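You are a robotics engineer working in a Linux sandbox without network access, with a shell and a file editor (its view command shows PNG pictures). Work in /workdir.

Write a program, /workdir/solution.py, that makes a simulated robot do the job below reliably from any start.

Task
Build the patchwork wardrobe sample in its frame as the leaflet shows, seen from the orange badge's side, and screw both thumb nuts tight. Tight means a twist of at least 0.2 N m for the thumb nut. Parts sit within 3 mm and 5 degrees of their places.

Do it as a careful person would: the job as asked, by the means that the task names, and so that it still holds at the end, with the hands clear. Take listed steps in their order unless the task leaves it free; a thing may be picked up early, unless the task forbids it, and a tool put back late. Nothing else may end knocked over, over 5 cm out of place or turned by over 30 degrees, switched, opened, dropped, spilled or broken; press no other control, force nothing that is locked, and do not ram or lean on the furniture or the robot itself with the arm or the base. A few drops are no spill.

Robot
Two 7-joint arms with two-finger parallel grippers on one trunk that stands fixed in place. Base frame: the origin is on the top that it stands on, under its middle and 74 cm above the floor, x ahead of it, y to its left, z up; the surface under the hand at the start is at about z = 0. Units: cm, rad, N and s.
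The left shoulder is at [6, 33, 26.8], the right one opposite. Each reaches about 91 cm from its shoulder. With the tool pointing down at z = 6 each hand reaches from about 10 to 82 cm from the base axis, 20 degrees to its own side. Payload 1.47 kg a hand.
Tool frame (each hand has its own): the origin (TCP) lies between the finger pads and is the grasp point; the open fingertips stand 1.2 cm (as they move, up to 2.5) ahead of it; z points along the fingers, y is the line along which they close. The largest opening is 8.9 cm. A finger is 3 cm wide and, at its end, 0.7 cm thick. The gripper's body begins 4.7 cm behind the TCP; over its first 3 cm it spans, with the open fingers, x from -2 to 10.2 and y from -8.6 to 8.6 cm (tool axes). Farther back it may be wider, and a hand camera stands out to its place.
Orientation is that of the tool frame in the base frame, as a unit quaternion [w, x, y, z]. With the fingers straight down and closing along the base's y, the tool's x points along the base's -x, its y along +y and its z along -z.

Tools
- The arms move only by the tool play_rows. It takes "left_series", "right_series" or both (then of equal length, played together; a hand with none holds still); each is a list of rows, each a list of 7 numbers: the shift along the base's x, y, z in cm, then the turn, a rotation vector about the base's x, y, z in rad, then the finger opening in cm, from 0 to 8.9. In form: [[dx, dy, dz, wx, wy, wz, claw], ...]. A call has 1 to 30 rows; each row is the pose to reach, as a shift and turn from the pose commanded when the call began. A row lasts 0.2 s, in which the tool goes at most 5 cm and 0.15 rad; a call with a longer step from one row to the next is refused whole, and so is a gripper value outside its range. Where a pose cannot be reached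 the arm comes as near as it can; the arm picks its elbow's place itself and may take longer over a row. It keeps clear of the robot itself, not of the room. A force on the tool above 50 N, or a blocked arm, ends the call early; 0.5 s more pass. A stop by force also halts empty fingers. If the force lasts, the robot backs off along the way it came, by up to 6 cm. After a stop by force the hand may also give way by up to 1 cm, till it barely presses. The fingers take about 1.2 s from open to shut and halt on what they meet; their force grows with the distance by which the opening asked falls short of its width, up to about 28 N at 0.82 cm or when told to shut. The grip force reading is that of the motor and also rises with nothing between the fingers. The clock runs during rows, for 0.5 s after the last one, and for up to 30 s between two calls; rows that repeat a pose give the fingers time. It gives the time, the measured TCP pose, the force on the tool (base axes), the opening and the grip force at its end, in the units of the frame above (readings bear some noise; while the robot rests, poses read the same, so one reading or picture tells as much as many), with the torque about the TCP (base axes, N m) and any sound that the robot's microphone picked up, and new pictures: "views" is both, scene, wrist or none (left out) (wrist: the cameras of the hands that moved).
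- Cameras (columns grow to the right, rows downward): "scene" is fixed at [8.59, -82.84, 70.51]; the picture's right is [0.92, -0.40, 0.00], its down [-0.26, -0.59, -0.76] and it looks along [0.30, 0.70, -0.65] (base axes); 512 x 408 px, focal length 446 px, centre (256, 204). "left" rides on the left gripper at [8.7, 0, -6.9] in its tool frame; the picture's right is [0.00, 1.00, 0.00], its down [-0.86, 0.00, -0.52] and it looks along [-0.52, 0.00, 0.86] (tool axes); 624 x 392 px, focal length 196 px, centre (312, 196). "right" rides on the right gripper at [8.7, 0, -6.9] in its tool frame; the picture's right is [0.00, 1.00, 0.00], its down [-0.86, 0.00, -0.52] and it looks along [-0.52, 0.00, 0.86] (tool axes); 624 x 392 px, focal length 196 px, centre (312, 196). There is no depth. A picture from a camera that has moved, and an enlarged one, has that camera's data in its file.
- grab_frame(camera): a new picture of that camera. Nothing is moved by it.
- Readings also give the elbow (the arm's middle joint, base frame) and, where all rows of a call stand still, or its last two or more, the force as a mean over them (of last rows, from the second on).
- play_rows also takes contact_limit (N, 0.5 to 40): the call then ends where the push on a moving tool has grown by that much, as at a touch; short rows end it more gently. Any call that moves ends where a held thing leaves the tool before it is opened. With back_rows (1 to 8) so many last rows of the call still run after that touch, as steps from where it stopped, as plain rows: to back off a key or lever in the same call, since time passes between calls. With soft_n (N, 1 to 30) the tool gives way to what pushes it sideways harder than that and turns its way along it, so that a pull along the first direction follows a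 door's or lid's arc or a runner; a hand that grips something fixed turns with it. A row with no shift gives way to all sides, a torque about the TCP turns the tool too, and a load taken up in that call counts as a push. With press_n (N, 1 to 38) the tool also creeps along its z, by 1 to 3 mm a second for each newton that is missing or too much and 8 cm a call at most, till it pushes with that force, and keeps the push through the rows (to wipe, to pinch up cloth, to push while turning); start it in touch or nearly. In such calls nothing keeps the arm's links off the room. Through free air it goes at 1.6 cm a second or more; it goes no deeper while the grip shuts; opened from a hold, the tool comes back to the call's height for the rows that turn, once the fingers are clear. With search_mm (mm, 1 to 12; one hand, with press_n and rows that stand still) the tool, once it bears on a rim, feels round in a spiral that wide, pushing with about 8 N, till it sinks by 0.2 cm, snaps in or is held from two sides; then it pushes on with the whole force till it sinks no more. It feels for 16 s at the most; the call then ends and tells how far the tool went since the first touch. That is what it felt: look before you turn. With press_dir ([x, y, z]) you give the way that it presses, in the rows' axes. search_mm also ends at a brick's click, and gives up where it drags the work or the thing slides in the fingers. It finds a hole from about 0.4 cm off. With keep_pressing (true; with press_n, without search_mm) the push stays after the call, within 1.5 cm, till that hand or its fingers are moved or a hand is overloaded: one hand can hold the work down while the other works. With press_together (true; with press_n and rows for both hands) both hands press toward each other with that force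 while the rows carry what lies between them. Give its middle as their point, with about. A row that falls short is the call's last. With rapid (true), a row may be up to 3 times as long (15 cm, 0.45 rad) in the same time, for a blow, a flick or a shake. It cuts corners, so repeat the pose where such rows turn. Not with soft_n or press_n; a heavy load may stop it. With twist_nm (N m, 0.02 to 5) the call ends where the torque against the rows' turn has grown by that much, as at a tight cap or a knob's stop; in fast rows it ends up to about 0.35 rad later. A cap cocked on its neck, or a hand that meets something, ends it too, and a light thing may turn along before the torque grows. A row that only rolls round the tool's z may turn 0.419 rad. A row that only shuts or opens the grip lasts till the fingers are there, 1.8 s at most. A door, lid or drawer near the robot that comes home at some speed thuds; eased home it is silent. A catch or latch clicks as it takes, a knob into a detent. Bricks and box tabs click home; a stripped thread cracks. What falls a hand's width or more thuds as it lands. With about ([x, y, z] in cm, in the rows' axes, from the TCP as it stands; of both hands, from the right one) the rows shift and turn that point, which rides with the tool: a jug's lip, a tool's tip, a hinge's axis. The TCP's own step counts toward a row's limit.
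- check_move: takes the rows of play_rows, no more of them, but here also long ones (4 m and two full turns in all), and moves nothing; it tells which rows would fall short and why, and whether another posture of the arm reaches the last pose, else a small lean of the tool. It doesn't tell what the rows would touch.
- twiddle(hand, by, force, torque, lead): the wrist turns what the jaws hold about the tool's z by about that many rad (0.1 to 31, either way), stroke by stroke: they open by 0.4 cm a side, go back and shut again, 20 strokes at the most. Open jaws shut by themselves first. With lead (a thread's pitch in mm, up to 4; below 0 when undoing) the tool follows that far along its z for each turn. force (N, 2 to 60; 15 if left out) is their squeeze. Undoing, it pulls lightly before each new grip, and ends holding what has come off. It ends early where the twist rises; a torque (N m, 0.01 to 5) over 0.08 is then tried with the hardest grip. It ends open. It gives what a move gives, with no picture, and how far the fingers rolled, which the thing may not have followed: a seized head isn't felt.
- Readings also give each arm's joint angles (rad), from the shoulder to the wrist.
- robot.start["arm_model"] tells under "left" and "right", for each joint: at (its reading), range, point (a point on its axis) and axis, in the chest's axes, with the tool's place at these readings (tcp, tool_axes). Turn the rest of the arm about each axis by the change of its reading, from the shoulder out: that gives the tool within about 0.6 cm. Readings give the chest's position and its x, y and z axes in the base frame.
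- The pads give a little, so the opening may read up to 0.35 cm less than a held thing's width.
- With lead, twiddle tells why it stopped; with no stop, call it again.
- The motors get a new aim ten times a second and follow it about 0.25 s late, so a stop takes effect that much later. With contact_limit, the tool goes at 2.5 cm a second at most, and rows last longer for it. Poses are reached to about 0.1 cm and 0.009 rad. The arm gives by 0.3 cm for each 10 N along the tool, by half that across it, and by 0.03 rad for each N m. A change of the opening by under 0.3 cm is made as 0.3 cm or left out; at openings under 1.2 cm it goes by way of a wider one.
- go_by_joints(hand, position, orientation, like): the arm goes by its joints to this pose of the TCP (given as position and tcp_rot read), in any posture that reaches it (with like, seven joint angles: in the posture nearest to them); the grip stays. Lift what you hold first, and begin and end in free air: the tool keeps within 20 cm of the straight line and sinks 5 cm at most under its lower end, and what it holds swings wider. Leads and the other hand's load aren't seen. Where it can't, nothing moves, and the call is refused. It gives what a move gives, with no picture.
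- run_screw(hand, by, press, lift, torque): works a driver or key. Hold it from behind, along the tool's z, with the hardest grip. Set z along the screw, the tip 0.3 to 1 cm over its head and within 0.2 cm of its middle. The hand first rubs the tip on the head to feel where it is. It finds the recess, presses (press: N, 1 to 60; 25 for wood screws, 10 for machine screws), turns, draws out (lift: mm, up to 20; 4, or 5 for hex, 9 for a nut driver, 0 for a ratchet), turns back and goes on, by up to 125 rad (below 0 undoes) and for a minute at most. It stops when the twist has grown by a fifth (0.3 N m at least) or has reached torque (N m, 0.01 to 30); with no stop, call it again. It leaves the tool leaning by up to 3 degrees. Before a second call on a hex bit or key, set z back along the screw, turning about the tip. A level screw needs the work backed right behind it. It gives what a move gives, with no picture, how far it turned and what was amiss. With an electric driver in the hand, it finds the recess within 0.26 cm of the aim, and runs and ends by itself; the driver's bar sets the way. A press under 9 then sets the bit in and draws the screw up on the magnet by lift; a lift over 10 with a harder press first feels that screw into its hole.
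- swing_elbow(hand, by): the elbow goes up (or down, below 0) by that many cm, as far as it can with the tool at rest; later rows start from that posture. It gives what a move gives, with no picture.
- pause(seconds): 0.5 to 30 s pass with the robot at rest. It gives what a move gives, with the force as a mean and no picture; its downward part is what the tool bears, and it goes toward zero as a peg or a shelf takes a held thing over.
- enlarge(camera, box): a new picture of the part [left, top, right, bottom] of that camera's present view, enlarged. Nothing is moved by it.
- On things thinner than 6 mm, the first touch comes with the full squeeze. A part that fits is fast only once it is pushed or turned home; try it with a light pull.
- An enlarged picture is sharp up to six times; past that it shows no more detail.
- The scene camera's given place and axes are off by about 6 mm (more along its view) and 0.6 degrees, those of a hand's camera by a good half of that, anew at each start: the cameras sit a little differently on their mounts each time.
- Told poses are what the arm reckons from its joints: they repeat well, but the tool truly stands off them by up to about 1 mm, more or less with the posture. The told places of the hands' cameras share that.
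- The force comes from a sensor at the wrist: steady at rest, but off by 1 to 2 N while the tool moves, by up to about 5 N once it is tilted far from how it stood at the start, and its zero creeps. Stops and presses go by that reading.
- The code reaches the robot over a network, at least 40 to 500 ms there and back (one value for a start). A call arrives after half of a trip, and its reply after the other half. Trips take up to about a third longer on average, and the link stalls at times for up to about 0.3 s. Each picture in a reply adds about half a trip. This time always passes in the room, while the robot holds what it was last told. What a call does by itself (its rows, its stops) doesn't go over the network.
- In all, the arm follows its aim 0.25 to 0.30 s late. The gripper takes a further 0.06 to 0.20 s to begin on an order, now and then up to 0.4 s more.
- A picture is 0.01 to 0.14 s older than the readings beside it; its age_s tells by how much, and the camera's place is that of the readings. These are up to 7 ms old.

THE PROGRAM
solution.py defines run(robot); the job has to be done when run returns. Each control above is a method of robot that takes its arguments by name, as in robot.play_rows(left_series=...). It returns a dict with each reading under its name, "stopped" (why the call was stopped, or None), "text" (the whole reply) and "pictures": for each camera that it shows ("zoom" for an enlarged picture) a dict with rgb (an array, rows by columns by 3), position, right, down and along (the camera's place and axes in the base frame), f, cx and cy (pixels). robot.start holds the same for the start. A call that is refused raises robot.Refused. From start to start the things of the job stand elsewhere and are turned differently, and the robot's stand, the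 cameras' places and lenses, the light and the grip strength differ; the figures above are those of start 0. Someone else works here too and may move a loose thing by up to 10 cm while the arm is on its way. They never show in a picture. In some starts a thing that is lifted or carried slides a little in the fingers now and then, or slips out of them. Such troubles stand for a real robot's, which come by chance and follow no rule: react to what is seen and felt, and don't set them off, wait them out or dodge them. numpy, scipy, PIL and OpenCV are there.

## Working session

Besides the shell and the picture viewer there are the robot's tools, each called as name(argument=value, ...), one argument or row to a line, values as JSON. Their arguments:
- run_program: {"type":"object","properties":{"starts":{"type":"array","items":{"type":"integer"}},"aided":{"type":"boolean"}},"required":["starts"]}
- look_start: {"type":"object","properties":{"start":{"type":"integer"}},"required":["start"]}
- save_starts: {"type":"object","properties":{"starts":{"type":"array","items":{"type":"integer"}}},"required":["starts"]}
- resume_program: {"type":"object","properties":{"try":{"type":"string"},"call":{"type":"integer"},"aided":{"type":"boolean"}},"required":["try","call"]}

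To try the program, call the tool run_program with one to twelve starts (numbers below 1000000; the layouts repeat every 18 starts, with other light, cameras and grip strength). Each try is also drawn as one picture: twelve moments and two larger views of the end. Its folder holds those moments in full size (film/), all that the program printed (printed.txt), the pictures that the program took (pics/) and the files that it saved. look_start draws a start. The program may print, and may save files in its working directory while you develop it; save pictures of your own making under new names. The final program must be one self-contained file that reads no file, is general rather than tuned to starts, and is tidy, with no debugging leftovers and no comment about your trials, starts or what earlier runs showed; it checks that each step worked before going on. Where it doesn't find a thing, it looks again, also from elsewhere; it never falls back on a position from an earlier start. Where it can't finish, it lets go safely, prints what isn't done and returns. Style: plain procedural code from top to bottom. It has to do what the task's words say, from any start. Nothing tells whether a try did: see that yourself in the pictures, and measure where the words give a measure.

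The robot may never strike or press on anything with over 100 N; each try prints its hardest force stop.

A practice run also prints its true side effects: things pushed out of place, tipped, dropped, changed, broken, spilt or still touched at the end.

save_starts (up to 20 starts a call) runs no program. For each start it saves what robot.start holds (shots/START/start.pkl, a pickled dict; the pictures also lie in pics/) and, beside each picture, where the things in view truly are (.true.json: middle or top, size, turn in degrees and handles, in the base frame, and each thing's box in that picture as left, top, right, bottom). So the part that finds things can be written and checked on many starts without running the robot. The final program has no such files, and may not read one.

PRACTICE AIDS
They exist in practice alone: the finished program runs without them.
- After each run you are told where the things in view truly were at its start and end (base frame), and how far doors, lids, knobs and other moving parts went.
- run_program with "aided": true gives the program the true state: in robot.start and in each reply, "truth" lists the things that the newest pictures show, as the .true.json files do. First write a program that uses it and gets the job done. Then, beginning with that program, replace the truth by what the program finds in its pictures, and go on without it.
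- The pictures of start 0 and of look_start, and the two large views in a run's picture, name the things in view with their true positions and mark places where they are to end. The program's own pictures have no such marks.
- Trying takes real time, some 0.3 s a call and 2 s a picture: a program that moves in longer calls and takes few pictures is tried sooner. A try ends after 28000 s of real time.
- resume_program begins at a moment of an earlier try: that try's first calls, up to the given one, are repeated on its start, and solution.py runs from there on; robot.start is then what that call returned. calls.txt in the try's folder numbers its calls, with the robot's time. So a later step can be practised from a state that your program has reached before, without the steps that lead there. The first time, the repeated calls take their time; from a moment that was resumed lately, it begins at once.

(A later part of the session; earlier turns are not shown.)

```bash
cd /workdir; cat src/m_right.py src/w_run.py
```

```text
# ---------------------------------------------------------------- setting a fallen part upright again

LEANS = (0, 0.3, -0.3, 0.55, -0.55, -0.8, -1.0)    # about the tool's y; the camera limits them one way


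def faces_up(part):
    """The turns of a part's axes that put z through a face that looks up."""
    return [face for face in FACES.as_matrix().round() if (part["pose"][1] @ face)[2, 2] > 0.5]


def grips_on_fallen(part, leans):
    """Grips over whichever faces of a part look up, at several places along them."""
    kind, grips = part["kind"], []
    for face in faces_up(part):
        length, width, _ = np.abs(SIZE[kind] @ face)
        offsets = (0, 2.3, -2.3, 3.8, -3.8) if length > 10 else (0,)
        grips += [grip_on(kind, offset, lean, 0, face, shallow)
                  for offset in offsets for lean in leans for shallow in (0, 0.3) if width < 7.5]
    return grips


def grips_on_knob(part):
    """Grips across a fallen nut's knob, whose middle comes just inside the pads, so that the hand can lean far."""
    grips = []
    for face, lean, aside in product(faces_up(part), (0, 0.25, -0.25, 0.5, -0.5), (0, 0.45, -0.45, 0.9, -0.9)):
        axes = face @ turn([0, lean, 0]) @ pointing_down(0)
        pose = -0.575 * UP - axes @ [aside, 0, FINGERTIP - 0.4], axes
        if face[2, 1] == 0:
            grips.append(dict(grip_on("nut"), coming=pose, holding=pose, by_top=False, depth=2.0, cost=0.3 * abs(aside)))
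    return grips


def meetings(way, step):
    """How the other hand can take a part over by its top: its grip, and the part's pose in the air; the best first."""
    giver, taker, kind = way["hand"], OTHER[way["hand"]], step[0]
    giving, found = posed(hand_shape(way["opening"]), way["holding"]), []
    faces = [np.diag(signs) for signs in ([1, 1, 1], [-1, -1, 1], [1, -1, -1], [-1, 1, -1])]
    for face, offset in product(faces[:2], [0]) if kind == "stile" else product(faces, [1.2, -1.2, 2.3, -2.3]):
        grip = grip_on(kind, offset, face=face)
        one, other = way["holding"][1][:, 2], grip["holding"][1][:, 2]
        room = min(cdist(giving, posed(hand_shape(grip["opening"]), backed(grip["holding"], back))).min()
                   for back in (0, 3, 6))
        if abs(one @ other) > 0.6 or room < 1.2:
            continue
        across, down = ((one + s * other) / np.linalg.norm(one + s * other) for s in (-1, 1))
        for yaw, place in product((0, 0.4, -0.4), ([28, 0, 36], [36, 0, 38])):
            side = heading(yaw - SIDE[giver] * np.pi / 2)
            axes = np.column_stack([side, -UP, np.cross(side, -UP)]) @ [across, down, np.cross(across, down)]
            pose = place - axes @ (way["holding"][0] + grip["holding"][0]) / 2, axes
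            tools = (giver, compose(pose, way["holding"])), (taker, compose(pose, grip["holding"]))
            if all(in_reach(hand, *tool) for hand, tool in tools):
                cost = sum(strain(hand, tool) + 0.1 * wrist_roll(hand, *tool) ** 2 for hand, tool in tools)
                taken = dict(grip_on(kind, offset), hand=taker, part=way["part"], step=step)
                found.append((cost + 2 / min(room, 3) + grip["cost"], grip, taken, pose))
    return [option[1:] for option in sorted(found, key=lambda option: option[0])]


def stile_seats(way):
    """The free sockets that a hand can bring a stile to, each with its step."""
    return [(step, seat) for step in next_steps() for seat in seats(way["hand"], step)
            if all(in_reach(way["hand"], *pose) for pose in before_seat(way, seat))]


def plan_hand_over(step, part):
    """A plan to take a lying part as it lies and to pass it to the other hand, or None."""
    grips = [grip for grip in grips_on_fallen(part, LEANS[:3]) if step[0] != "nut" and not grip["by_top"]]
    for way in ways_to_take(part, grips)[:30]:
        options = meetings(way, step)
        if options and (step[0] != "stile" or stile_seats(options[0][1])) and can_take(way):
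            return dict(way, step=step, then=hand_over)
    return None


def hand_over(plan):
    """Holds the part up for the other hand, which takes it by its top and brings it on."""
    giver, taker, kind = plan["hand"], OTHER[plan["hand"]], plan["step"][0]
    relax(taker)
    for grip, taken, pose in meetings(plan, plan["step"]):
        take = compose(pose, grip["holding"])
        if can_carry(tool_for(pose)):
            carry(tool_for(pose))
            if can_follow(taker, route(taker, state["aim"][taker], backed(take, HOVER), 33.0) + [take]):
                break
    else:
        raise Trouble("the hands cannot meet")
    state["claw"][taker] = grip["opening"] + 0.6
    travel(taker, backed(take, HOVER))
    check_grip()
    pictures = zoom_pictures(taker, corners_of(kind, pose, 1.5))
    tip = backed(measured(giver), 0.5 - fingertip(plan["width"]))
    sags = [compose(compose(tip, (0 * UP, turn([0, sag, 0]))), compose(inverse(tip), pose))
            for sag in (0, 0.1, -0.1, 0.2, -0.2)]
    fits = [fit_pose(pictures, kind, guess, 0.5, 0.04) for guess in sags]
    seen, share = max(fits, key=lambda fit: fit[1])
    print("! OVER", kind, ((seen[0] - pose[0]) @ pose[1]).round(2), turn_vector(pose[1].T @ seen[1]).round(2), np.round([f[1] for f in fits], 2))  # DEV
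    check(share > 0.4, f"the {kind} is not seen clearly in the other hand")
    take = compose(seen, grip["holding"])
    move(taker, *backed(take, 1.5 + GRIP_DEPTH[kind]))
    stopped = move(taker, *take, step=0.4, rest=1, contact_limit=6.0) or set_claw(taker, 0.0)
    print("  over", stopped, state["reply"][taker + "_wrist_force"], state["reply"][giver + "_wrist_force"], finger_gap(taker))  # DEV
    if stopped or abs(finger_gap(taker) - grip["width"]) > 0.4:
        set_claw(taker, grip["opening"] + 0.6)
        move(taker, *backed(take, HOVER))
        raise Trouble(f"the {taker} hand did not get hold of the {kind}")
    let_go(HOVER)
    state["held"] = dict(taken, pose=inverse(taken["holding"]))
    park(giver)
    if kind == "stile":
        for step, seat in stile_seats(taken):
            if can_carry(*before_seat(taken, seat)):
                return set_in(dict(taken, step=step, seat=seat))
        raise Trouble("the stile cannot be brought to a socket")
    return put_down(taken)


def laid_axes(way, lean=0.0):
    """The held part's axes when the tool leans by that much."""
    return turn([0, lean, 0]) @ pointing_down(0) @ way["holding"][1].T


def tipping_cost(way, lean):
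    """A price for letting a nut go with the tool at this lean: low if it is near upright and near the table."""
    axes = laid_axes(way, lean)
    fingers = posed(hand_shape(way["opening"]), way["holding"]) @ axes[2]
    return 0.3 * max((part_shape("nut") @ axes[2]).min() + 0.3 - fingers.min(), 0) - axes[2, 2]


def lay_down(plan):
    """Lays the held part on a handy spot; a nut is tipped as far toward upright as the hand can lean."""
    if plan["part"]["kind"] == "nut":
        leans = sorted(LEANS, key=lambda lean: tipping_cost(plan, lean))
    else:
        leans = [max(LEANS, key=lambda lean: np.abs(laid_axes(plan, lean)[2]).max())]
    poses = (pose for lean in leans for pose in islice(free_poses(plan["part"], laid_axes(plan, lean)), 150))
    pose = lower_onto_table(poses)
    state["lost"] = plan["part"], pose[0]


def plan_lay_down(step, part):
    """A plan to take a fallen part in any way and to lay it on a handy spot, or None."""
    if step[0] == "nut":
        ways = ways_to_take(part, grips_on_knob(part))
        ways.sort(key=lambda way: way["cost"] + 8 * min(tipping_cost(way, lean) for lean in LEANS))
    else:
        ways = ways_to_take(part, grips_on_fallen(part, LEANS[:5]))
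    return next((dict(way, step=step, then=lay_down) for way in ways if can_take(way)), None)


def pulls_on(part):
    """Shifts along the table, each with a price: low if it takes the part past its neighbours to an open, handy place."""
    boxes, points, pulls = obstacles(part), posed(part_shape(part["kind"]), part["pose"]), []
    wedged = min(clearance(points, boxes), 0)
    for length, angle in product((4.0, 8.0), np.arange(16) * np.pi / 8):
        pull = length * heading(angle)
        way = clearance(np.concatenate([points + share * pull for share in np.linspace(0.1, 1, 10)]), boxes)
        middle = points.mean(0) + pull
        awkward = min(abs(polar(hand, middle)[0] - 42) for hand in HANDS) + 2 * max(18 - middle[0], 0)
        room = min(clearance(points + pull, boxes), 3) + 0.5 * open_table(points + pull).clip(0, 3).mean()
        pulls.append((6 * max(wedged - way - 0.1, 0) + 0.1 * awkward - room, pull))
    return sorted(pulls, key=lambda pull: pull[0])[:4]


def presses_on(part):
    """Ways to bear on a part's upper face, as (price, opening, pose): with shut fingers, or with one near its edge."""
    size, (position, axes), box = np.array(SIZE[part["kind"]]), part["pose"], box_round(part["kind"], part["pose"])
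    face = max(FACES.as_matrix(), key=lambda face: (axes @ face)[2, 2])
    manners = [(0 * UP, 0.0)] + [(0.4 * heading(angle), 0.0) for angle in np.arange(4) * np.pi / 2]
    manners += [(lean * heading(0), 0.7) for lean in (-0.62, -0.5, 0.5, 0.62)]
    for shift, bearing, (lean, opening) in product(((0, 0), (0.3, 0), (-0.3, 0), (0, 0.3), (0, -0.3)),
                                                   box[1] + np.arange(8) * np.pi / 4, manners):
        spot = position + axes @ ((face @ [*shift, 0.5] - UP / 2) * size)
        tool = pointing_down(bearing) @ turn(lean)
        lowest = tool @ (np.sign(-tool[2].round(3)) * [1.5, -opening / 2 if opening else 0.7, 0])
        if spot[2] < 12 and not (opening and clearance((spot - 2 * lowest)[None], [box]) < 0.2):
            yield 2 * np.linalg.norm(lean) + any(shift) + opening, opening, backed((spot - lowest, tool), FINGERTIP)


def drag_out(parts):
    """Presses on one of these parts, which the fingers cannot get round, and draws it toward open table."""
    options = []
    for part in parts:
        boxes, pulls = obstacles(part), pulls_on(part)
        for hand, (cost, opening, pose) in product(HANDS, presses_on(part)):
            cost += cost_to_reach(hand, pose, opening, boxes) / 2 + cost_of_failures(hand, pose)
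            options += [(cost + price + cost_to_reach(hand, shifted(pose, pull), opening, boxes) / 2,
                         part, hand, opening, pose, pull) for price, pull in pulls if cost < np.inf]
    for cost, part, hand, opening, pose, pull in sorted(options, key=lambda option: option[0])[:150]:
        park(OTHER[hand])
        there = route(hand, state["aim"][hand], backed(pose, HOVER), 33.0)
        if cost < np.inf and can_follow(hand, there + [pose, shifted(pose, pull)]):
            break
    else:
        raise Trouble(f"the {parts[0]['kind']} lies out of the fingers' reach")
    print("! DRAG", part["kind"], hand, opening, pose[0].round(1), pull.round(1), round(cost, 1))  # DEV
    state["claw"][hand], state["lost"], part["failed grips"] = opening, (part, pose[0] + pull), 0
    state["failed"].append((hand, pose))
    travel(hand, backed(pose, HOVER))
    before = corners_of(part["kind"], part["pose"])
    measure_part(hand, part, 0)
    pose = shifted(pose, (corners_of(part["kind"], part["pose"]) - before).mean(0))
    stopped = move(hand, *backed(pose, 2.0), contact_limit=6.0)
    check(not stopped, f"the hand met something on its way to the {part['kind']}")
    descend(hand, pose, 3.0, 0.6)
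    move(hand, state["aim"][hand][0] + pull, step=0.3, press_n=7.0, press_dir=[0.0, 0.0, -1.0])
    move(hand, *backed(measured(hand), HOVER))


# ---------------------------------------------------------------- the job

MOST_TRIES = 25    # of things done in a row without a further part going in


def get_ready():
    """Notes the start, and brings both hands up with their wrists away from their stops."""
    start = robot.start
    state.update({"reply": start, "held": None, "lost": None, "surveys": 0, "surveyed": False, "done": [], "seated": [],
                  "failed": [], "missed": [], "trying": None, "tries": 0, "far edge": 99.0,
                  "parts": [], "empty stands": [], "frame": {}, "aim": {}, "claw": {}, "mount": {}, "lens": {}})
    for hand in HANDS:
        state["aim"][hand], state["claw"][hand], state["mount"][hand] = measured(hand), WIDE_OPEN, np.zeros(6)
        state["lens"][hand] = {key: start["pictures"][hand][key] for key in ("f", "cx", "cy")}
    for hand in HANDS:
        move(hand, np.r_[state["aim"][hand][0][:2], 38.0], eased_wrist(hand, 0.4))


def steps_left():
    left = [step for steps in LEAFLET for step in steps]
    for step in state["done"]:
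        left.remove(step)
    return left


def missing_parts():
    """Kind and colour of the parts that are still to go in and whose places are not known."""
    known = Counter((part["kind"], part["colour"]) for part in state["parts"])
    return list((Counter(step[:2] for step in steps_left()) - known).elements())


def next_steps():
    """What is left to do of the leaflet's first unfinished step."""
    done = len(state["done"])
    for steps in LEAFLET:
        if done < len(steps):
            return [step for step in steps if step not in state["done"][len(state["done"]) - done:]]
        done -= len(steps)
    return []


def survey():
    """Looks over the table, each time from other places, for the frame and the missing parts."""
    shift = 0.12 * (state["surveys"] % 3)
    state["surveys"] += 1
    pictures = look_round(shift)
    badge = find_badge(pictures)
    check(badge or len(state["frame"]) == 2, "the badge was not found")
    if badge and (len(state["frame"]) < 2 or np.linalg.norm(in_frame("right", [-3, 0, 0])[0][:2] - badge[:2]) > 2):
        for hand in HANDS[::-1]:
            calibrate(hand, badge, pictures)
    map_table(pictures)
    state["parts"] += find_parts(pictures, missing_parts())
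    missing = missing_parts()
    print("SURVEY missing", missing, [(p["kind"], round(float(p.get("score", 0)), 2)) for p in state["parts"][-3:]])  # DEV
    if "first pictures" not in state:
        state["first pictures"], state["first shift"] = pictures, shift
        state["first parts"] = [(part["kind"], part["colour"], part["pose"]) for part in state["parts"]]
    elif missing:
        state["lost"] = dict(kind=missing[0][0], colour=missing[0][1]), state["frame"]["right"][0]
    state["surveyed"] = True


def find_lost():
    part, near = state["lost"]
    forget(part)
    if not search(part, near):
        print(f"The {part['kind']} was not found again.")
    state["lost"] = None


def make_plan(steps):
    """The simplest plan that brings a part of these steps nearer to its seat, or None."""
    plan = plan_direct(steps)
    for planner, step in product((plan_detour, plan_hand_over, plan_lay_down), steps):
        for part in parts_for(step):
            if plan is None and (planner is plan_detour or part["rest"] == "fallen"):
                plan = planner(step, part)
    return plan


def do_one(steps):
    """Brings one part of these steps into the frame, or at least into a handier place."""
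    for hand in HANDS:
        relax(hand)
    plan = make_plan(steps)
    if plan is None:
        parts = [part for step in steps for part in parts_for(step) if part["rest"] != "stand"]
        check(parts, "no part for the next step is at hand")
        drag_out(parts)
        return
    print("!" * (plan["part"]["rest"] == "fallen") + "PLAN", plan["step"], plan["hand"], plan["part"]["pose"][0].round(1), round(plan["cost"], 1), plan["then"].__name__, state["reply"]["time"])  # DEV
    state["trying"] = plan["hand"], pick_pose(plan)
    if aim_at(plan):
        pick_up(plan)
        plan["then"](plan)


def draw_back():
    """After a mishap: takes the hands straight up, with what they hold clear of the grooves, then in from the other arm."""
    held = state["held"]
    hang = SIZE[held["part"]["kind"]][2] if held and held["part"]["kind"] in BARS else 0
    for hand in HANDS:
        position = state["aim"][hand][0]
        if holding(hand) and state["lost"]:
            state["lost"] = held["part"], position
        move(hand, np.r_[position[:2], max(min(28.5 + hang, highest(polar(hand, position)[0])), position[2])])
        position = state["aim"][hand][0]
        if polar(OTHER[hand], position)[0] < 30 or np.hypot(*position[:2]) < 20:
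            move(hand, position + [8, 8 * SIDE[hand], 0])


def set_aside():
    """Frees the hand after a mishap: a stile goes into an empty stand, anything else onto the table."""
    def find_stand():
        carry(tool_for(shifted(stand, 8 * UP)))
        measure_held([state["aim"][held["hand"]]])
        return stand

    held = state["held"]
    park(OTHER[held["hand"]])
    if not holds_part():
        let_go(0)
    elif not held["by_top"]:
        lay_down(held)
    elif held["part"]["kind"] != "stile":
        put_down(held)
    else:
        stands = [(number, compose(pose, (0 * UP, turn(turned * UP))))
                  for number, pose in enumerate(state["empty stands"]) for turned in (0, np.pi)]
        stands = [(number, pose) for number, pose in stands
                  if in_reach(held["hand"], *tool_for(pose)) and can_carry(tool_for(shifted(pose, 8 * UP)), tool_for(pose))]
        check(stands, "no empty stand is in reach")
        number, stand = stands[-1]
        feel_in(find_stand, 3.5, 0.15)
        let_go(HOVER)
        state["parts"].append(dict(held["part"], pose=state["empty stands"].pop(number), rest="stand"))
        state["lost"] = None


def carry_on():
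    """Does the next thing that is due."""
    if state["held"]:
        set_aside()
    elif state["lost"]:
        find_lost()
    elif not state["surveyed"]:
        survey()
    else:
        do_one(next_steps())


def let_down():
    """Lowers the held part until it bears on whatever is under it, and lets go."""
    hand = state["held"]["hand"]
    position, axes = state["aim"][hand]
    descend(hand, (np.r_[position[:2], FINGERTIP], axes), 4.0)
    let_go(HOVER)


def works(action, *arguments):
    """Tries an action and tells whether it went through."""
    try:
        action(*arguments)
    except (Trouble, robot.Refused, ValueError) as trouble:
        if isinstance(trouble, ValueError) and not isinstance(trouble, robot.Refused): print("Trace", traceback.format_exc()[-1000:])  # DEV
        print("Mishap:", trouble)
        return False
    return True


def run(the_robot):
    global robot
    robot = the_robot
    get_ready()
    while next_steps() and state["tries"] < MOST_TRIES + 3 * bool(state["held"]):
        state["trying"], state["tries"] = None, state["tries"] + 1
        if not works(carry_on):
            state["surveyed"] &= bool(state["lost"] or state["held"])
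            state["failed"] += [state["trying"]] * bool(state["trying"])
            works(draw_back)
    if state["held"]:
        works(let_down)
    for hand in HANDS:
        works(park, hand)
    left = [f"{colour} {kind} ({('middle', 'left', 'right')[side]})" for kind, colour, side in steps_left()]
    print("Not done: " + ", ".join(left) if left else "Done: the wardrobe is built and both nuts are tight.")
```

```bash
cd /workdir; cat src/h_handle.py src/i_build.py
```

```text
# ---------------------------------------------------------------- picking up and putting down

def measure_part(hand, part, turned):
    """Sets a part's pose by what the hovering hand sees of it; tells whether it shows where it should."""
    def outline(figures, picture):
        return placed(shape, figures[:3], figures[3])

    kind, shape, (position, axes) = part["kind"], part_top(part["kind"]), part["pose"]
    length, width, height = SIZE[kind]
    if part["rest"] == "fallen":
        pictures = zoom_pictures(hand, corners_of(kind, part["pose"], 1.0))
        pose, share = fit_pose(pictures, kind, part["pose"], [0.3, 0.3, 0.05], 0.02)
        print("PART fallen", kind, (pose[0] - position).round(2), turn_vector(pose[1] @ axes.T).round(2), round(share, 2))  # DEV
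        if share > 0.45:
            part["pose"] = pose
        return share > 0.3
    box = cube([0, 0, -height / 2 * (kind in BARS)], [min(length, 15) + 2, width + 2, height * (kind in BARS)])
    pictures = zoom_pictures(hand, posed(box, part["pose"]))
    if kind == "stile":
        guesses = [(STAND_FLOOR + height, "stand", quarter) for quarter in (0, np.pi / 2)]
    else:
        guesses = [(top, rest, 0) for _, top, rest in resting_ways(kind)]
    angle = np.arctan2(axes[1, 0], axes[0, 0]) + turned
    fits = [(*fit_outline(pictures, outline, [*position[:2], top, angle + quarter], [1, 1, 0.05, 0.1],
                          [(0.8, 0.25), *FINE], kind == "nut"), top, rest) for top, rest, quarter in guesses]
    figures, share, top, rest = max(fits, key=lambda fit: fit[1] + 0.25 * (fit[3] == part["rest"]))
    print("PART", kind, (figures - [*position, angle]).round(2), np.round([f[1] for f in fits], 2), rest)  # DEV
    if share > 0.6:
        part.update(pose=(np.r_[figures[:2], top], turn((figures[3] - turned) * UP)), rest=rest)
    return share > 0.6


def aim_at(plan):
    """Comes down over the plan's part, measuring it on the way; tells whether the plan still fits.

    From close by, a fallen part may be hidden by what it lies against.
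    """
    hand, part, before = plan["hand"], plan["part"], pick_pose(plan)
    state["claw"][hand] = plan["opening"]
    travel(hand, backed(before, HOVER))
    for gap, may_be_hidden in ((2.0, False), (1.0, part["rest"] == "fallen")):
        if not (measure_part(hand, part, plan["turned"]) or may_be_hidden):
            state["lost"] = part, before[0]
            state["missed"].append((part["kind"], part["pose"]))
            raise Trouble(f"the {part['kind']} is not where it was seen")
        if np.linalg.norm(turn_vector(pick_pose(plan)[1] @ before[1].T)) > 0.3:
            return False
        stopped = move(hand, *backed(pick_pose(plan), gap + plan["depth"]), contact_limit=8.0)
        check(not stopped, f"the hand met something on its way to the {part['kind']}")
    return True


def holds_part():
    held = state["held"]
    return abs(finger_gap(held["hand"]) - held["width"]) < 0.4


def check_grip():
    check(holds_part(), f"the {state['held']['part']['kind']} is not in the fingers")


def forget(part):
    state["parts"] = [other for other in state["parts"] if other is not part]


def pick_up(plan):
    """Takes the part and lifts it; notes how it should sit in the hand."""
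    hand, part, kind, pick = plan["hand"], plan["part"], plan["part"]["kind"], pick_pose(plan)
    part["failed grips"] = part.get("failed grips", 0) + 1
    check(descend(hand, pick, 6.0)[0] < 0.3, f"the fingers met something on their way to the {kind}")
    set_claw(hand, 0.0)
    state["held"], state["lost"] = dict(plan, pose=inverse(plan["holding"])), (part, pick[0])
    print("  gap", finger_gap(hand), plan["width"])  # DEV
    check_grip()
    forget(part)
    part["failed grips"] = 0
    if kind in ("strip", "stile"):
        other_width = sum(sorted(SIZE[kind])[:2]) - plan["width"]
        if abs(finger_gap(hand) - other_width) < 0.4 * abs(plan["width"] - other_width):
            quarter = turn(np.pi / 2 * np.eye(3)[np.argmax(SIZE[kind])])
            state["parts"].append(noted(part, with_axes(kind, part["pose"], part["pose"][1] @ quarter)))
            state["lost"] = None
            let_go(HOVER)
            raise Trouble(f"the {kind} lies on another side than it seemed")
    if part["rest"] == "stand":
        state["empty stands"].append(part["pose"])
    lifted = shifted(pick, 3.5 * UP)
    stopped = play(hand, straight([state["aim"][hand], lifted], 0.9) + straight([lifted, backed(pick, HOVER)], 2.5))
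    check(not stopped, f"the {kind} did not come up: {stopped}")


def descend(hand, pose, limit, beyond=0.0):
    """Feels its way down to a pose, slowly at the end; gives how far above it the tool stopped, and if by a touch."""
    near = shifted(pose, 0.5 * UP)
    poses = straight([state["aim"][hand], near], 0.5, 0.03) + straight([near, shifted(pose, -beyond * UP)], 0.13)
    stopped = play(hand, poses + poses[-1:], contact_limit=limit)
    print("  down", round(measured(hand)[0][2] - pose[0][2], 2), (measured(hand)[0] - pose[0])[:2].round(2), state["reply"][hand + "_wrist_force"], stopped and stopped[:70])  # DEV
    return measured(hand)[0][2] - pose[0][2], bool(stopped)


def pictures_of_held(poses):
    """Enlarged pictures of the held part, with the tool in each of the poses."""
    held, pictures = state["held"], []
    hand, kind = held["hand"], held["part"]["kind"]
    length, width, height = SIZE[kind]
    boxes = [cube([0, 0, -height / 2 - 0.3], [min(length, 14) + 1, width + 1, height + 2])]
    if kind == "stile":
        boxes = [cube([0, 0, -0.8], [3, 3, 4.6]), cube([0, 0, -16], [3.5, 3, 10])]
    for pose in poses:
        stopped = move(hand, *pose) if np.linalg.norm(pose[0] - state["aim"][hand][0]) > 0.3 else None
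        check(not stopped, f"the {kind} was stopped on its way: {stopped}")
        check_grip()
        pictures += [dict(picture, tool=measured(hand)) for box in boxes
                     for picture in zoom_pictures(hand, posed(box, compose(measured(hand), held["pose"])))]
    return pictures


def measure_held(poses):
    """Finds how the part sits between the fingers, where it may have slid or tipped; tells if it shows clearly."""
    def sitting(figures):
        return compose((figures[:3] + tip, turn(figures[3:])), shifted(held["pose"], -tip))

    def outline(figures, picture):
        return posed(shape, compose(picture["tool"], sitting(figures)))

    def fit(slide, pitch, leeway):
        return fit_outline(pictures, outline, [0, 0, slide, 0, pitch, 0],
                           [0.4, 0.15, 0.06 * leeway, 0.008, 0.01 * leeway, 0.008], [(0.4, 0.25), *FINE], kind == "nut")

    held, tip = state["held"], 2.0 * UP
    kind, pictures = held["part"]["kind"], pictures_of_held(poses)
    shape = part_in_hand(kind)
    figures, share = fit(0, 0, 1)
    first = share  # DEV
    if share < 0.9:
        depth, tilt = FINGERTIP - held["pose"][0][2], 0.035 if kind == "stile" else 0.11
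        fits = [fit(slide, step * tilt, 5) for slide in np.arange(depth - GRIP_DEPTH[kind], depth - 0.2, 0.45)
                for step in range(-3, 4)]
        figures, share = max([(figures, share + 0.1), *fits], key=lambda found: found[1])
    print("HELD", kind, figures.round(3), round(first, 2), round(share, 2))  # DEV
    if share > 0.7:
        held["pose"] = sitting(figures)
    return share > 0.7


def tool_for(pose):
    """The tool's pose that brings the held part to this pose."""
    return compose(pose, inverse(state["held"]["pose"]))


def carry(pose):
    """Takes the held part high over everything, until the tool is in this pose."""
    travel(state["held"]["hand"], pose, carrying_height(state["held"]))
    check_grip()


def can_carry(*poses):
    hand = state["held"]["hand"]
    return can_follow(hand, route(hand, state["aim"][hand], poses[0], carrying_height(state["held"])) + list(poses))


def let_go(rise):
    """Opens the fingers and draws them back."""
    held, state["held"] = state["held"], None
    set_claw(held["hand"], held["opening"])
    move(held["hand"], *backed(state["aim"][held["hand"]], rise))


def lower_onto_table(poses):
    """Sets the held part down in the first of the poses that the hand gets to; gives that pose.

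    A part that has tipped in the fingers touches early, and is levelled by a firmer push.
    """
    held = state["held"]
    pose = next((pose for pose in places_to_put(held, poses)
                 if can_carry(tool_for(shifted(pose, HOVER * UP)), tool_for(pose))), None)
    check(pose, f"there is no room to put the {held['part']['kind']} down")
    state["trying"] = held["hand"], tool_for(pose)
    carry(tool_for(shifted(pose, HOVER * UP)))
    if held["by_top"] and abs(held["holding"][1][0, 2]) < 0.1:
        measure_held([state["aim"][held["hand"]]])
    move(held["hand"], *tool_for(shifted(pose, 4 * UP)), contact_limit=6.0)
    left, _ = descend(held["hand"], tool_for(pose), 4.0, 0.3)
    if 0.5 < left < 4.5:
        left, _ = descend(held["hand"], tool_for(pose), 14.0)
    check(left < 1.0, "the way down to the table is blocked")
    check_grip()
    let_go(HOVER)
    return pose


def put_down(plan):
    """Stands the held part upright on a handy spot."""
    pose = lower_onto_table(chain(handy_poses(plan["part"], plan["step"]), free_poses(plan["part"], np.eye(3))))
    state["parts"].append(dict(plan["part"], pose=pose, rest="table"))
    state["lost"] = None


# ---------------------------------------------------------------- building

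LOWEST_IN_BAY = 11.0    # below this height of the TCP the camera would meet the stile
NUT_RUN = 37.0          # how far a nut turns from the top of its stud down to the rail
DIP = 0.17              # the tilt with which a bar's first end enters its groove


def measure_frame(hand, shape, box):
    """How far a piece of the frame, given in the frame's axes, is from where it is expected; and how well it shows."""
    def outline(figures, picture):
        return posed(shape, frame) + [*figures, 0]

    frame = in_frame(hand, [0, 0, 0])
    pictures = zoom_pictures(hand, posed(box, frame))
    figures, share = fit_outline(pictures, outline, [0, 0], [0.3, 0.3], [(0.4, 0.1), (0.1, 0.07), (0, 0.07)])
    print("FRAME", figures.round(2), round(share, 2))  # DEV
    return np.r_[figures, 0], share


def upright_shift(hand, number):
    """How far the top of a post (-3, 3) or stile (-1, 1) stands from where it is expected."""
    top = np.array([0, number * BAY_PITCH / 2, STILE_TOP])
    shape = post_top(np.sign(number)) if abs(number) == 3 else part_top("stile") + top
    shift, share = measure_frame(hand, shape, cube(top, [3, 3, 1]))
    check(share > 0.5, "the top of an upright is not seen where it belongs")
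    return shift


def camera_side(hand, seat):
    """1 if the camera stands out to the frame's left when a part is in this seat, -1 if to its right."""
    return round(seat[1][:, 0] @ heading(state["frame"][hand][1] + np.pi / 2))


def true_seat(plan):
    """Measures the held part and, from just beside the frame, where its seat really is."""
    hand, seat, (kind, _, bay) = plan["hand"], plan["seat"], plan["step"]
    poses = before_seat(plan, seat)
    check(measure_held(poses) or measure_held(poses), f"the {kind} is not seen clearly in the hand")
    if kind == "stile":
        shift, share = measure_frame(hand, frame_base(), cube([0, bay * BAY_PITCH / 2, SILL], [4, 5, 0]))
    elif kind == "nut":
        top = np.array([0, 1.5 * BAY_PITCH * bay, STUD_TOP])
        shift, share = measure_frame(hand, ring(*top, 0.21), cube(top, [2, 2, 2]))
    else:
        shift, share = upright_shift(hand, 2 * bay + camera_side(hand, seat)), 1.0
    return shifted(seat, shift * (share > 0.45))


def feel_in(find_seat, rise, step):
    """Lowers the held part from this high onto its seat; where it misses, measures again and tries round about."""
    hand, kind = state["held"]["hand"], state["held"]["part"]["kind"]
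    near, far = ([step * size * heading(angle) for angle in np.arange(count) * 2 * np.pi / count]
                 for size, count in ((1, 6), (1.8, 10)))
    for shifts in ([0], [0, *near[::2]], [0, *near[1::2]], far[::2], far[1::2]):
        seat = find_seat()
        for shift in shifts:
            settle(hand, tool_for(shifted(seat, shift + rise * UP)))
            above = state["aim"][hand]
            touched = play(hand, straight([above, shifted(above, -(rise + 0.6) * UP)], 0.2), contact_limit=5.0)
            left = measured(hand)[0][2] - tool_for(seat)[0][2]
            print("  feel", np.round(shift, 2), round(left, 2), state["reply"][hand + "_wrist_force"], bool(touched))  # DEV
            check_grip()
            if touched and abs(left) < 0.35:
                return
            move(hand, *above)
        move(hand, *shifted(above, 2 * UP))
    raise Trouble(f"the {kind} did not go home")


def slide_in(seat):
    """Dips a bar's end under the camera into its groove, pushes it home there, levels the bar and slides it down.

    Tells whether the bar was felt to stand on its seat; the lowest ones glide the last of the way by themselves.
    """
    def dipped(gap, height, tilt):
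        axes = seat[1] @ turn([0, tilt, 0])
        return tool_for((web - gap * along + height * UP - axes @ corner, axes))

    hand, kind = state["held"]["hand"], state["held"]["part"]["kind"]
    along, corner = seat[1][:, 0], np.array([SIZE[kind][0] / 2, 0, -SIZE[kind][2]])
    web = seat[0] * [1, 1, 0] + 5.56 * along
    home = tool_for(seat)
    short = max(LOWEST_IN_BAY - home[0][2], 0)
    move(hand, *dipped(0.2, STUD_TOP + 0.3, DIP))
    check_grip()
    dip = (straight([state["aim"][hand], dipped(0.2, 21.0, DIP)], 0.5)
           + straight([dipped(0.2, 21.0, DIP), dipped(0.2, 19.9, DIP)], 0.2))
    level = straight([dip[-1], dipped(-0.04, 19.9, 0.07), dipped(-0.07, 19.9, 0), dipped(0.06, 19.3, 0)], 0.2, 0.02)
    stopped = play(hand, dip, contact_limit=5.0) or play(hand, level, contact_limit=15.0)
    print("  level", state["reply"][hand + "_wrist_force"], stopped)  # DEV
    check(not stopped, f"the {kind} did not enter its grooves")
    left, _ = descend(hand, shifted(home, short * UP), 8.0, 0 if short else 0.25)
    check(left < 0.9, f"the {kind} stuck on its way down")
    return not short and abs(left) < 0.15 and holds_part()


def tighten(hand, seat):
    """Lets go of the nut on its stud, takes it anew and runs it down until the wrist feels it tight."""
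    centre, opening = compose(measured(hand), state["held"]["pose"])[0], state["held"]["opening"]
    let_go(0)
    grip, rolled, stopped = np.r_[centre[:2], seat[0][2] + FINGERTIP - GRIP_DEPTH["nut"]], 0.0, None
    while rolled < 2 * NUT_RUN and not stopped:
        settle(hand, (grip - 0.1 * min(rolled, NUT_RUN) / (2 * np.pi) * UP, eased_wrist(hand, 0.8)))
        state["reply"] = robot.twiddle(hand=hand, by=13.0, force=15.0, torque=0.3, lead=1.0)
        state["aim"][hand], state["claw"][hand] = measured(hand), opening
        rolled, stopped = rolled + state["reply"]["fingers rolled"], state["reply"]["stopped"]
        print("  twiddle", stopped and stopped[-20:], measured(hand)[0], round(rolled, 1), state["reply"][hand + "_joint angles"], state["reply"][hand + "_elbow"])  # DEV
    move(hand, *backed(state["aim"][hand], HOVER))
    move(hand, state["aim"][hand][0], eased_wrist(hand, 0.8))
    check("torque asked for" in (stopped or "") and rolled > NUT_RUN / 2, "the nut did not come tight on the rail")


def is_seated(hand, kind, seat):
    """Looks from the front whether a bar's top edges lie as low as they should."""
    def outline(figures, picture):
        return posed(edges, shifted(seat, figures[0] * UP))

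    edges = np.concatenate([strokes([[-1.2, y, 0], [4, y, 0]], 0.5) for y in (BEVEL - 0.5, 0.5 - BEVEL)])
    position, axes = state["aim"][hand]
    above = np.r_[position[:2], max(position[2], 28.0)]
    beside = np.r_[compose(seat, grip_on(kind)["holding"])[0][:2], 28.0] - 10 * heading(state["frame"][hand][1])
    play(hand, straight([(position, axes), (above, axes), (beside, seat[1] @ pointing_down(0))], 2.5))
    pictures = zoom_pictures(hand, posed(cube([1.4, 0, 0], [6.2, 3, 1]), seat))
    (rise,), share = fit_outline(pictures, outline, [0], [0.3], [(0.15, 0.15), (0, 0.15)])
    print("SEATED", round(rise, 2), round(share, 2))  # DEV
    return share > 0.6 and abs(rise) < 0.5


def press_down(hand, kind, seat):
    """Pushes a bar that may have stuck in its grooves down with the shut fingers."""
    position, axes = compose(seat, backed((0.8 * heading(0), pointing_down(0)), FINGERTIP))
    state["claw"][hand] = 0.0
    move(hand, np.r_[state["aim"][hand][0][:2], 32.0])
    move(hand, np.r_[position[:2], 32.0], axes)
    descend(hand, (np.r_[position[:2], max(position[2], LOWEST_IN_BAY)], axes), 12.0, 0.2)
    move(hand, np.r_[position[:2], 32.0])
    state["claw"][hand] = grip_on(kind)["opening"]


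def set_in(plan):
    """Brings the held part into its seat in the frame."""
    hand, seat, (kind, _, bay) = plan["hand"], plan["seat"], plan["step"]
    carry(before_seat(plan, seat)[0])
    if kind == "nut":
        feel_in(lambda: true_seat(plan), 1.2, 0.11)
        tighten(hand, seat)
    elif kind == "stile":
        feel_in(lambda: true_seat(plan), 2.7, 0.13)
        let_go(HOVER)
        upright_shift(hand, bay)
    elif kind == "rail":
        feel_in(lambda: true_seat(plan), STUD_TOP - POST_TOP + 0.4, 0.13)
        let_go(HOVER)
    else:
        seat = true_seat(plan)
        try:
            felt = slide_in(seat)
        except Trouble:
            felt = False
            if holds_part():
                raise
        let_go(max(28.0 - state["aim"][hand][0][2], 0))
        if not (felt or is_seated(hand, kind, seat)):
            press_down(hand, kind, seat)
            check(is_seated(hand, kind, seat), f"the {kind} is not in its seat")
    state["done"].append(plan["step"])
    state["seated"].append((kind, seat))
    state.update(lost=None, failed=[], tries=0)
```

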